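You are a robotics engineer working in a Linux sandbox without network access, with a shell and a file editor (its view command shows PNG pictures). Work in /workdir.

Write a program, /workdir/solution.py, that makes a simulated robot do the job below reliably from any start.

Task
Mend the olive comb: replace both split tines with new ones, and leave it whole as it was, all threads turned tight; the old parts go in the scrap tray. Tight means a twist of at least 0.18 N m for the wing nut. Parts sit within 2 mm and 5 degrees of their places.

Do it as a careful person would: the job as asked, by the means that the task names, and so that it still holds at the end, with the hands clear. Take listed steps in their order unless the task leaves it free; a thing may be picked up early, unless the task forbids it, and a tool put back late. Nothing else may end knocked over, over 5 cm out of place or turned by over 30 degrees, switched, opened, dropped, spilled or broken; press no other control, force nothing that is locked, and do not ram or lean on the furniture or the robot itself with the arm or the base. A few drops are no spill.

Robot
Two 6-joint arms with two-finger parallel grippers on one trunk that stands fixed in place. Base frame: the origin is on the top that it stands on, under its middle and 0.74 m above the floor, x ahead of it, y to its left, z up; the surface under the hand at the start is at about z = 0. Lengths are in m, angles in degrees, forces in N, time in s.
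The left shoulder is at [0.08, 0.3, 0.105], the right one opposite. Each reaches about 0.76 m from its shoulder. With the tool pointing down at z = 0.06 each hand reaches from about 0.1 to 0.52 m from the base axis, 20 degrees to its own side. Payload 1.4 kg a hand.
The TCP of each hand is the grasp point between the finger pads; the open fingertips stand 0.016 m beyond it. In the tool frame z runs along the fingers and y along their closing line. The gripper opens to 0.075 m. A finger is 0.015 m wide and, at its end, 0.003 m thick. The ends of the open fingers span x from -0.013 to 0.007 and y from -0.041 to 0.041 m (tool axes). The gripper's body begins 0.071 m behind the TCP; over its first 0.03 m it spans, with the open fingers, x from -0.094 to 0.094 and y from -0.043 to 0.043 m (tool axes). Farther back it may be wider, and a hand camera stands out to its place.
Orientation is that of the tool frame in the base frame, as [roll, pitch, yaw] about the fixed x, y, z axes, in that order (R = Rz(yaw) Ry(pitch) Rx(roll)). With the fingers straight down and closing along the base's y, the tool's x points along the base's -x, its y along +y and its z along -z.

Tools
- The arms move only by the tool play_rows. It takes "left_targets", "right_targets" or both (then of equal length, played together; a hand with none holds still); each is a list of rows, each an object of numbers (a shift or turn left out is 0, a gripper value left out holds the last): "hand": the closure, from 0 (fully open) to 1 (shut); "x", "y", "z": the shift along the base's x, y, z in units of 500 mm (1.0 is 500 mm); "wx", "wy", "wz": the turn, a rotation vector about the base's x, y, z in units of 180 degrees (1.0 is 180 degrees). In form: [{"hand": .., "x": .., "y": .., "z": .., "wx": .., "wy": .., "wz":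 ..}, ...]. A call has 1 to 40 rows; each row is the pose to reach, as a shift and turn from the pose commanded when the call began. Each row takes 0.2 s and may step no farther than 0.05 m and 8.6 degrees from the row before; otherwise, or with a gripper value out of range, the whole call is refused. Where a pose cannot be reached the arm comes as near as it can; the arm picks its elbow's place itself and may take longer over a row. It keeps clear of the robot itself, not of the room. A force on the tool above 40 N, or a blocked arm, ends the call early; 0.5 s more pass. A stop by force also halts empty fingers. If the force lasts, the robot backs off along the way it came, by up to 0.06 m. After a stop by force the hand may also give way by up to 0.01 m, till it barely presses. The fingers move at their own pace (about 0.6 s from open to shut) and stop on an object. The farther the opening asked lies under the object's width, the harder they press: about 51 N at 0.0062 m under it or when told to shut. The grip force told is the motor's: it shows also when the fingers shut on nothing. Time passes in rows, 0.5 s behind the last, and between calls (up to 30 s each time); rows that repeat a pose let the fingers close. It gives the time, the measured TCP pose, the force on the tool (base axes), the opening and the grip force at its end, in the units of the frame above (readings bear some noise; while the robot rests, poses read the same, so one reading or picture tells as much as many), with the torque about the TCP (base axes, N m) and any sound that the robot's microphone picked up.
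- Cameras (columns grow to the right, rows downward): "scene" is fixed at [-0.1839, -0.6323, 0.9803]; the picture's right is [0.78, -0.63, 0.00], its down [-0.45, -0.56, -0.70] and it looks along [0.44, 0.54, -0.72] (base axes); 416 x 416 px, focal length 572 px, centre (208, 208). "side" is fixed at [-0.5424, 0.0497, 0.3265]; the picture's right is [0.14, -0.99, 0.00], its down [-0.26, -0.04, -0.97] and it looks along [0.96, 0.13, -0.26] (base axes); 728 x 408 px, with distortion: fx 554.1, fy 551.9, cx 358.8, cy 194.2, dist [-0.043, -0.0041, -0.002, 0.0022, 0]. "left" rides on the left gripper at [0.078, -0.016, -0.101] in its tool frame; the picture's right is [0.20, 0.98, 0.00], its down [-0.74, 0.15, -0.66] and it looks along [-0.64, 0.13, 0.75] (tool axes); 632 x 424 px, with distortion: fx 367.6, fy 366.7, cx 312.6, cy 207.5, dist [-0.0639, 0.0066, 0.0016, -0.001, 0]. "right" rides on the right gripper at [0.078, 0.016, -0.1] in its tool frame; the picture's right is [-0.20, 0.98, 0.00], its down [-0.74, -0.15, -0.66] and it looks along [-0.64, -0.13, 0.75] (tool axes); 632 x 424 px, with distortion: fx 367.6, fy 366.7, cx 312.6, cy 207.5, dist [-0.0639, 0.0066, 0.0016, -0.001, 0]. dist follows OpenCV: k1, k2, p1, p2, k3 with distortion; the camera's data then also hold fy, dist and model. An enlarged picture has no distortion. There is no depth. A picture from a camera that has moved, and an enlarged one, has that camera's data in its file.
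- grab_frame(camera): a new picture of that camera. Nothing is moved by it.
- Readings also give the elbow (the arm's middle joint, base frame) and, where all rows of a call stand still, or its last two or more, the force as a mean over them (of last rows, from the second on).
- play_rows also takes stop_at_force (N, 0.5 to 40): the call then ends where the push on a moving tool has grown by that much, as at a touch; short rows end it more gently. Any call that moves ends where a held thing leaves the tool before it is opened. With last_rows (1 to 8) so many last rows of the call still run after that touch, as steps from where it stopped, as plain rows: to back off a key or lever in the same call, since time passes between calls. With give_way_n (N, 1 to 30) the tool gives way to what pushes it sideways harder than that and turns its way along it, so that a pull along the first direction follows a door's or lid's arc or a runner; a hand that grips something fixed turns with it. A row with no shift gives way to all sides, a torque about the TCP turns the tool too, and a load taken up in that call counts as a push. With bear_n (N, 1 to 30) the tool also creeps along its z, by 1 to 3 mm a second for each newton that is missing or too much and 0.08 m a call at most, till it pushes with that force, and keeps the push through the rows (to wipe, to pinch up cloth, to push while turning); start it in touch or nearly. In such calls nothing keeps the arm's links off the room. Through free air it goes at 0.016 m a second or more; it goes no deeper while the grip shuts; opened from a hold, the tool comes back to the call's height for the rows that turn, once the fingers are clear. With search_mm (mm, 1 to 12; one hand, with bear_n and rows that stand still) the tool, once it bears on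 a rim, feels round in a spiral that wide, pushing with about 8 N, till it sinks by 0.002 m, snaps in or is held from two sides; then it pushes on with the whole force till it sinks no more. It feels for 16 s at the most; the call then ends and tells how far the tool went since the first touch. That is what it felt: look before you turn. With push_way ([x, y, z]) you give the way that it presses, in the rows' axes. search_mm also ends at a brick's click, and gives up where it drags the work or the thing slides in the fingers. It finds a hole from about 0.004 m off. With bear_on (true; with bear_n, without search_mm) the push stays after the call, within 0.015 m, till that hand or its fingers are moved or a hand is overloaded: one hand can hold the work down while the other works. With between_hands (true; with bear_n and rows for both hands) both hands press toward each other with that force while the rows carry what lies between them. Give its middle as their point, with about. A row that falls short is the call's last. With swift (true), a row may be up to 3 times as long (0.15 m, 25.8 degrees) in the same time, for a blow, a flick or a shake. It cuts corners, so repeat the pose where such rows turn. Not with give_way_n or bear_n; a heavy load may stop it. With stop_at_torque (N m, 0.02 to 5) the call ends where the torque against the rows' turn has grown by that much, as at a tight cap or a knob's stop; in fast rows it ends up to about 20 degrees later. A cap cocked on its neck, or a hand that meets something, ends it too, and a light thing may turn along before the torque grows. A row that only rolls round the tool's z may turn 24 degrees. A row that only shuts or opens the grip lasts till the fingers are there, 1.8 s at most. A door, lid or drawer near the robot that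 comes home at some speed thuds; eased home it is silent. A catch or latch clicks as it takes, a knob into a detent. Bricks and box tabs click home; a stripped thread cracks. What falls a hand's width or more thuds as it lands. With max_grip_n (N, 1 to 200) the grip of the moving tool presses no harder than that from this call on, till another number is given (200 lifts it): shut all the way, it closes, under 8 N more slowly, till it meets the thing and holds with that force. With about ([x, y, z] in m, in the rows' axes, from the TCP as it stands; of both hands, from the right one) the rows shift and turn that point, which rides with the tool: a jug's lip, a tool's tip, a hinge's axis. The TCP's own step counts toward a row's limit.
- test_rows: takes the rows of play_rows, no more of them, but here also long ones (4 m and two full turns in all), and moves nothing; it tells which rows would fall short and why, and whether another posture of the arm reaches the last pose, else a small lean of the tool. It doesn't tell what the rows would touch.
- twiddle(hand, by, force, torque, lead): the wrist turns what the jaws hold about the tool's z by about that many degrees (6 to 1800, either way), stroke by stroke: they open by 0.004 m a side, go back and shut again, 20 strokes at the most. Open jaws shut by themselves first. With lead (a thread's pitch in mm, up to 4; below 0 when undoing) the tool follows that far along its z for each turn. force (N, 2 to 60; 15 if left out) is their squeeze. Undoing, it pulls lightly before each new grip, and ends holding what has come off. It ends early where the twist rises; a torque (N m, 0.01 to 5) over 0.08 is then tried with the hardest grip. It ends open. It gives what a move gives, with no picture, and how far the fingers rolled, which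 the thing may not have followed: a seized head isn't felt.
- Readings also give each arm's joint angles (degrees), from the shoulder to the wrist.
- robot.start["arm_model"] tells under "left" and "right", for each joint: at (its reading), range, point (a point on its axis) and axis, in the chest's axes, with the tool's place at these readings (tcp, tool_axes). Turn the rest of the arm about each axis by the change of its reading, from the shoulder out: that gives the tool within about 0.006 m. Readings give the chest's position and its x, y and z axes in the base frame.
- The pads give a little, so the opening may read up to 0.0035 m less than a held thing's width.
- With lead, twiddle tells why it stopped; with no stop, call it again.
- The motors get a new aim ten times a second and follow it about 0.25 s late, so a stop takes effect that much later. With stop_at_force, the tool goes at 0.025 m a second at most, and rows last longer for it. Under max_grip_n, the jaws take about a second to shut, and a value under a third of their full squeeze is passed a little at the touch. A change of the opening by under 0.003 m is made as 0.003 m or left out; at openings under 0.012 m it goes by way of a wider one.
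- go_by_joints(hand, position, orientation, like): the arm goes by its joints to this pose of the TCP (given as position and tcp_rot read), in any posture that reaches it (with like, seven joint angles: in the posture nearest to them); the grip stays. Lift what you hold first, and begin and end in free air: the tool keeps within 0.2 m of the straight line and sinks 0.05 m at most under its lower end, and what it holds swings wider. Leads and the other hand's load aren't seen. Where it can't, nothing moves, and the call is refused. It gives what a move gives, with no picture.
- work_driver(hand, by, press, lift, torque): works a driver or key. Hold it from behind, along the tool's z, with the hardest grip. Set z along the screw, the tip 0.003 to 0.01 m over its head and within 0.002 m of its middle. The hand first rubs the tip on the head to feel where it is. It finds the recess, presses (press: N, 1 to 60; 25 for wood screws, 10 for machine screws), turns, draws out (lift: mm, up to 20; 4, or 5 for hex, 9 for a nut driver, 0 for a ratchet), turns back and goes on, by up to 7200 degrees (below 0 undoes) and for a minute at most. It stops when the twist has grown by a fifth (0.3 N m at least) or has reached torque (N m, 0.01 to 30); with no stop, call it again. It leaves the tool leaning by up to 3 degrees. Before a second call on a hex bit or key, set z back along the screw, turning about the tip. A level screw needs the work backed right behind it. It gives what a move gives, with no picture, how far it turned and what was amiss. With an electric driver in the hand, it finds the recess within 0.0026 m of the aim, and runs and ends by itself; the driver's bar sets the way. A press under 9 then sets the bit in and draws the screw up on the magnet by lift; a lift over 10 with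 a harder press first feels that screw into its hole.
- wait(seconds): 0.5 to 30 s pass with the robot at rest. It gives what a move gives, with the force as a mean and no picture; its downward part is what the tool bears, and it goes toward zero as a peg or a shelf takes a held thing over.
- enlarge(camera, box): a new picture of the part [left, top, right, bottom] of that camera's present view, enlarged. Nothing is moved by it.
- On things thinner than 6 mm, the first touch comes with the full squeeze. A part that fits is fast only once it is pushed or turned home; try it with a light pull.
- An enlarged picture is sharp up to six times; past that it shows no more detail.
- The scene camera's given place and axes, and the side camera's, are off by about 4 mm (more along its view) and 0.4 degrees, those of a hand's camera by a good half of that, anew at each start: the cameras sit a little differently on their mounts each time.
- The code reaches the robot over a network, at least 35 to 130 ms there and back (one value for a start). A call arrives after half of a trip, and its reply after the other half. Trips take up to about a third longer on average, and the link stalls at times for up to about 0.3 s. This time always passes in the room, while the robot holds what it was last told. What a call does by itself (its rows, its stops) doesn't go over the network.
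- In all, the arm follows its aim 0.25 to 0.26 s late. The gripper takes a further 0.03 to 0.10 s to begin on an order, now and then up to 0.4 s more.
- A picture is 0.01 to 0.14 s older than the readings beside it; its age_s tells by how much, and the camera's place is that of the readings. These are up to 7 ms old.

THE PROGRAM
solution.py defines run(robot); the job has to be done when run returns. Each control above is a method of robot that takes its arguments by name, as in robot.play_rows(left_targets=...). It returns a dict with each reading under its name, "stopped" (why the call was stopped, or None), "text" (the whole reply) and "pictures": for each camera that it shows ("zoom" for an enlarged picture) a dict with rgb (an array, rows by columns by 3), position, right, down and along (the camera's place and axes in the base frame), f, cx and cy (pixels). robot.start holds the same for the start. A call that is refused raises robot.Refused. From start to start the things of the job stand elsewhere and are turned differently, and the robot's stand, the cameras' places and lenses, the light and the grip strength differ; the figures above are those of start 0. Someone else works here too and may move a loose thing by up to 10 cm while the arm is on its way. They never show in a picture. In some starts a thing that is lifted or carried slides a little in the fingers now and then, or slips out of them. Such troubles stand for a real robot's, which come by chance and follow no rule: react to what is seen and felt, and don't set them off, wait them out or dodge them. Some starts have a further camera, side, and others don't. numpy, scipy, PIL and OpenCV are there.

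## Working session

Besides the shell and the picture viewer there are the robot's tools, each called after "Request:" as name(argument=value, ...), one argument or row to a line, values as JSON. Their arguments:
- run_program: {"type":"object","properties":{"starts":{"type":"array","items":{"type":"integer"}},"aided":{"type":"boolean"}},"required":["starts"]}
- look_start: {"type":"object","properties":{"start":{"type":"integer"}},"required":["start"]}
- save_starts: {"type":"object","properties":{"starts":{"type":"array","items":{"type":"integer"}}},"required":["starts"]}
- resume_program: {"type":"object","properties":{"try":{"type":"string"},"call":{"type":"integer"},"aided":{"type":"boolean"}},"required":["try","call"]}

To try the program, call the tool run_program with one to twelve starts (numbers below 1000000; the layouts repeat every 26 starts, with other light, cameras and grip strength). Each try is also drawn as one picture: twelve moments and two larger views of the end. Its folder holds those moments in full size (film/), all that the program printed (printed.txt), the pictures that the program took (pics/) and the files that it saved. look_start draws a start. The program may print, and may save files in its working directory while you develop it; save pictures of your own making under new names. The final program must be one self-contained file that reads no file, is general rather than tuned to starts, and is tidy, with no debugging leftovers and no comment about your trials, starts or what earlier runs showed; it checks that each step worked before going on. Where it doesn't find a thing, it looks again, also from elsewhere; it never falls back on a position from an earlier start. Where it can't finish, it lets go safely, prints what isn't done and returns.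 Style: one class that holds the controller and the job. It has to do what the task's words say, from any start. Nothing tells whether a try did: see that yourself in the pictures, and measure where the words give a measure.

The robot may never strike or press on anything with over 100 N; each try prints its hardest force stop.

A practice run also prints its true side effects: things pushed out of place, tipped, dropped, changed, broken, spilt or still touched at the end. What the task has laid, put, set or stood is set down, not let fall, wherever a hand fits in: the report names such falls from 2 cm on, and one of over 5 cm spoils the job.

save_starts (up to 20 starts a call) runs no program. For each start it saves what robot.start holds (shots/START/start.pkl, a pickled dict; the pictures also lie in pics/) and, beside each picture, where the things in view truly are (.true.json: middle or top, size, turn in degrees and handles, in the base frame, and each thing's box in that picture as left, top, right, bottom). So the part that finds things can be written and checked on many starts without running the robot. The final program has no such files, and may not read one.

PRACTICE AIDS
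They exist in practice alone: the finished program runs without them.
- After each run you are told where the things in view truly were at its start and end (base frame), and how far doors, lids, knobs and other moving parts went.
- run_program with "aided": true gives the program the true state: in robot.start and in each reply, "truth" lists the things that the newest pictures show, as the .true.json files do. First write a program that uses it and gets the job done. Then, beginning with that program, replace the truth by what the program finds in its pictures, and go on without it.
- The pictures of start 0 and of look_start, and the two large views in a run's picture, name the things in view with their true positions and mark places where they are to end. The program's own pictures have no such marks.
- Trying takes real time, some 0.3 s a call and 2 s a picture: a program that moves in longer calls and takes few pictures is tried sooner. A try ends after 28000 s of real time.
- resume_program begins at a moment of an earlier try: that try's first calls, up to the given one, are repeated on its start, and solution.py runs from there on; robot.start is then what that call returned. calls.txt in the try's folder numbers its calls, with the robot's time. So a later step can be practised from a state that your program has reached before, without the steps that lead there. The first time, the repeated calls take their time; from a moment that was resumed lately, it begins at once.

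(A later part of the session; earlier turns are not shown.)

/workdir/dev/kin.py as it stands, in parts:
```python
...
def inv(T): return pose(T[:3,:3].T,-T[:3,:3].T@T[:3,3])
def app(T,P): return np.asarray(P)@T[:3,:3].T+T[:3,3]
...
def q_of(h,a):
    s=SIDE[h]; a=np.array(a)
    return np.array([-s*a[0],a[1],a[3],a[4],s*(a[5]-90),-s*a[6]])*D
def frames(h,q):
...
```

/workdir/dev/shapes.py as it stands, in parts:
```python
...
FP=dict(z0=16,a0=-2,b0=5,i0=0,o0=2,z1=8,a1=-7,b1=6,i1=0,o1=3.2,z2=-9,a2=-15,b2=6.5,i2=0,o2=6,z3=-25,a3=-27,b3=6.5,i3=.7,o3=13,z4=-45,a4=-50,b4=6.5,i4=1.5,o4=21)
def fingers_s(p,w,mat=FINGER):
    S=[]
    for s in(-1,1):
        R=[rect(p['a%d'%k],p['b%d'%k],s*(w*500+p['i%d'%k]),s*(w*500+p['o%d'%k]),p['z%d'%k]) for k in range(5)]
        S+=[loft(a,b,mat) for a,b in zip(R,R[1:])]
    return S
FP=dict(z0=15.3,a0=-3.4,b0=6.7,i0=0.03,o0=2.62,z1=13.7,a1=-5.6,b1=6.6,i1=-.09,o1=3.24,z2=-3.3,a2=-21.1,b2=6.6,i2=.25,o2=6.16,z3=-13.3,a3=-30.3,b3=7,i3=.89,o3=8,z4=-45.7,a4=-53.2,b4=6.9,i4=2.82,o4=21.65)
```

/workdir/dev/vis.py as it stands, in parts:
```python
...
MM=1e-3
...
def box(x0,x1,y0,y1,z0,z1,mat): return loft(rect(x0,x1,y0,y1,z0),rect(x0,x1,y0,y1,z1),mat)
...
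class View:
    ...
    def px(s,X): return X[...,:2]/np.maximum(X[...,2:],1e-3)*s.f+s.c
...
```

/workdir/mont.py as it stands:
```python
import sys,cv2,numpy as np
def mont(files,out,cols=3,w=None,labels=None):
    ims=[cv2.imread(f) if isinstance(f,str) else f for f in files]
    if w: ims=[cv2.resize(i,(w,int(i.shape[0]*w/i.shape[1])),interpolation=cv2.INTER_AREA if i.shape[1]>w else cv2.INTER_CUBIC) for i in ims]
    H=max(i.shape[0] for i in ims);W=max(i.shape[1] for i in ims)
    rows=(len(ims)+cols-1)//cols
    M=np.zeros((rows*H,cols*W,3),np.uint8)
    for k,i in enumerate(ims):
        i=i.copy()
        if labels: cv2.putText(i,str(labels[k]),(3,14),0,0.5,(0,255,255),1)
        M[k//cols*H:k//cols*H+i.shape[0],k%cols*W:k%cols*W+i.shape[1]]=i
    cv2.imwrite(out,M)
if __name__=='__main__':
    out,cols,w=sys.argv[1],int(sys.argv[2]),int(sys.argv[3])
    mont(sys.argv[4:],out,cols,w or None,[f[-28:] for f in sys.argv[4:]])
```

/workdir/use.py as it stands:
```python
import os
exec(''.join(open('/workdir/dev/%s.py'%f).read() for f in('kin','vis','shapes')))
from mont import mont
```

View /workdir/v/a.png

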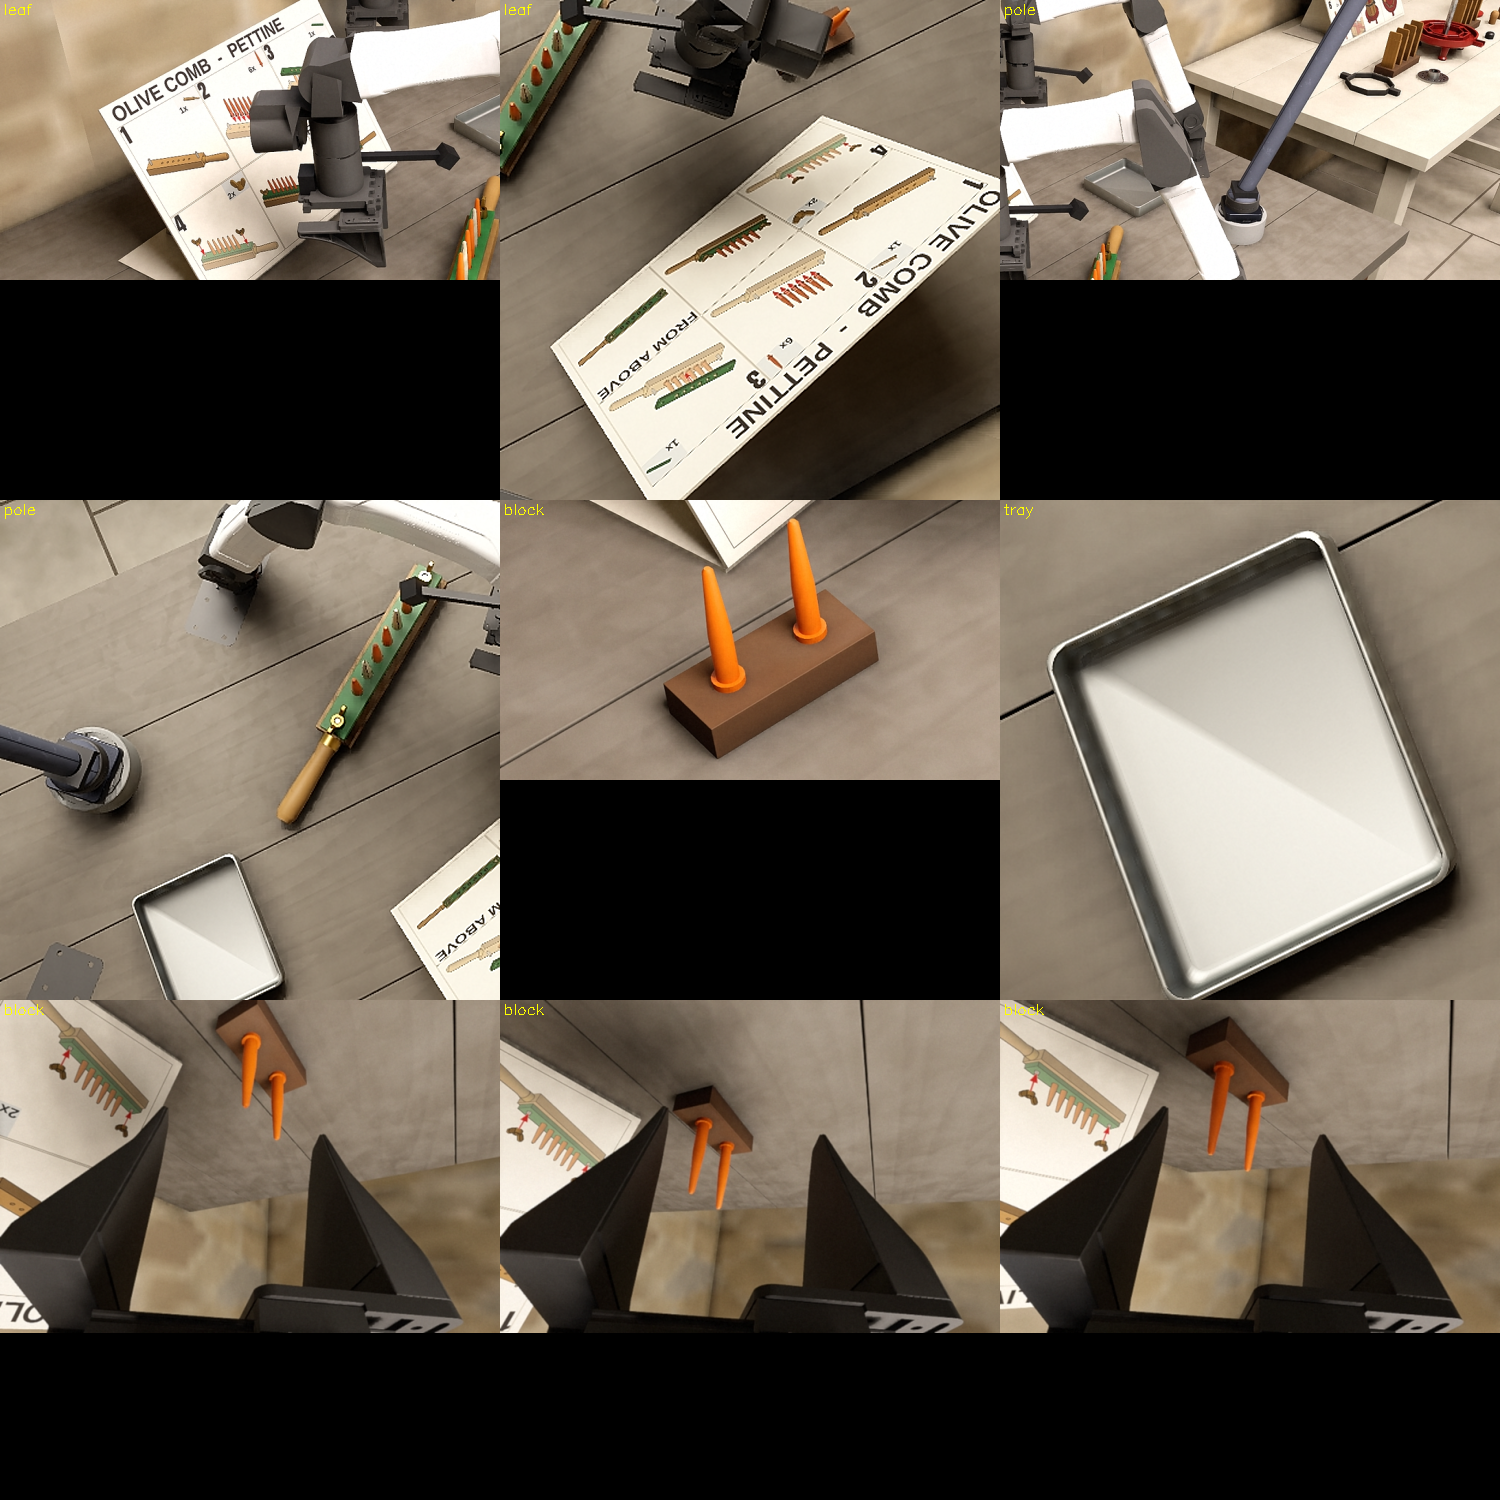

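```bash
cd /workdir && cat > t2.py <<'EOF'
from use import *
L=[l for l in pickle.load(open('runs/020_start24/log.pkl','rb')) if l['tag'] in('h0','h1','h2','arm')]
def chain(k,a,b,r,n): return [(k,*(np.array(a)+(np.array(b)-a)*t),r) for t in np.linspace(0,1,n)]
SP=chain(0,(0,0,-70),(20,0,0),48,3)+chain(1,(0,0,45),(0,0,220),36,6)+[(2,0,0,0,50),(2,30,0,50,45)]+chain(2,(70,0,60),(205,0,60),34,5)+[(3,0,0,0,44),(3,45,0,35,38),(4,0,0,55,40),(4,0,0,0,36)]
SP+=chain(6,(-44,0,-140),(-44,0,-110),38,2)+[(6,78,-16,-103,20)]+chain(6,(-10,0,-112),(55,-12,-105),9,5)
BX=[(-94,8,-45,45,-100,-45)]
ims=[]
for l in L:
    v=View(l['pic']); im=cv2.resize(np.clip(v.rgb[...,::-1]**.7*5.3,0,255).astype(np.uint8),None,fx=1.3,fy=1.3); h='left'; q=q_of(h,l['st']['left_joint angles']); F=frames(h,q+np.array([.3,0,.2,1.1,.2,-1.2])*D); Ci=inv(v.C)
    for k,x,y,z,r in SP:
        X=app(Ci@F[k],np.array([x,y,z])*MM); cv2.circle(im,tuple((v.px(X)*1.3).astype(int).tolist()),int(r*MM/X[2]*v.f*1.3),(0,255,255),1,cv2.LINE_AA)
    for s in [box(*b,0) for b in BX]+fingers_s(FP,l['st']['left_gripper_width']):
        for a,b in zip(s['a'],s['b']): cv2.line(im,*[tuple((v.px(app(Ci@F[6],p))*1.3).astype(int).tolist()) for p in(a,b)],(0,0,255),1,cv2.LINE_AA)
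    ims.append(im)
mont([np.hstack([ims[i],ims[i+1][:ims[i].shape[0]]]) for i in(0,2,6)],'v/a.png',1)
EOF
python3 t2.py
```

```text
(no output)
```

View /workdir/v/a.png

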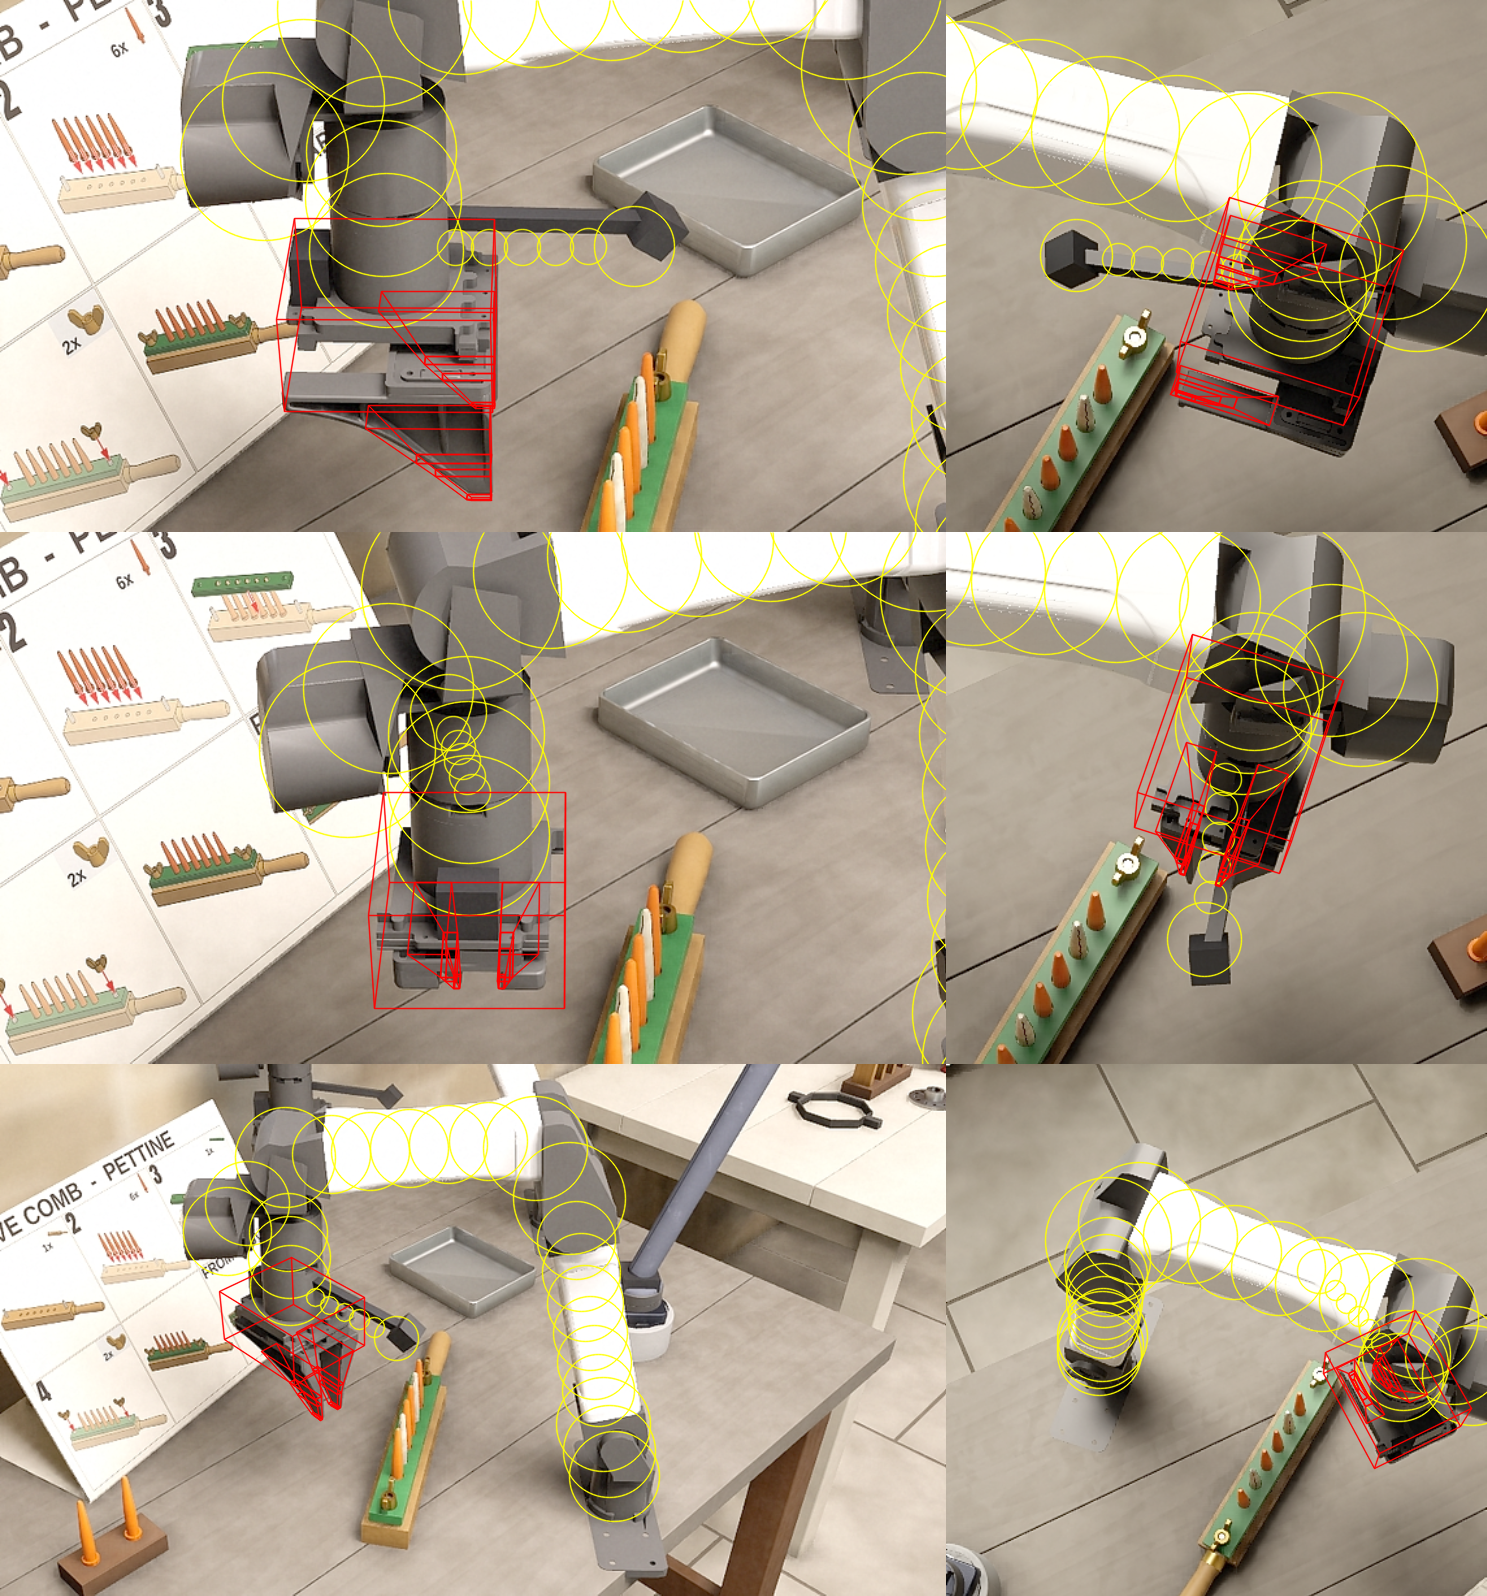

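```bash
cd /workdir && python3 -c "
from mont import mont
mont(['shots/%d/pics/000_scene.png'%i for i in range(26)],'v/a.png',7,280,list(range(26)))"
```

```text
(no output)
```

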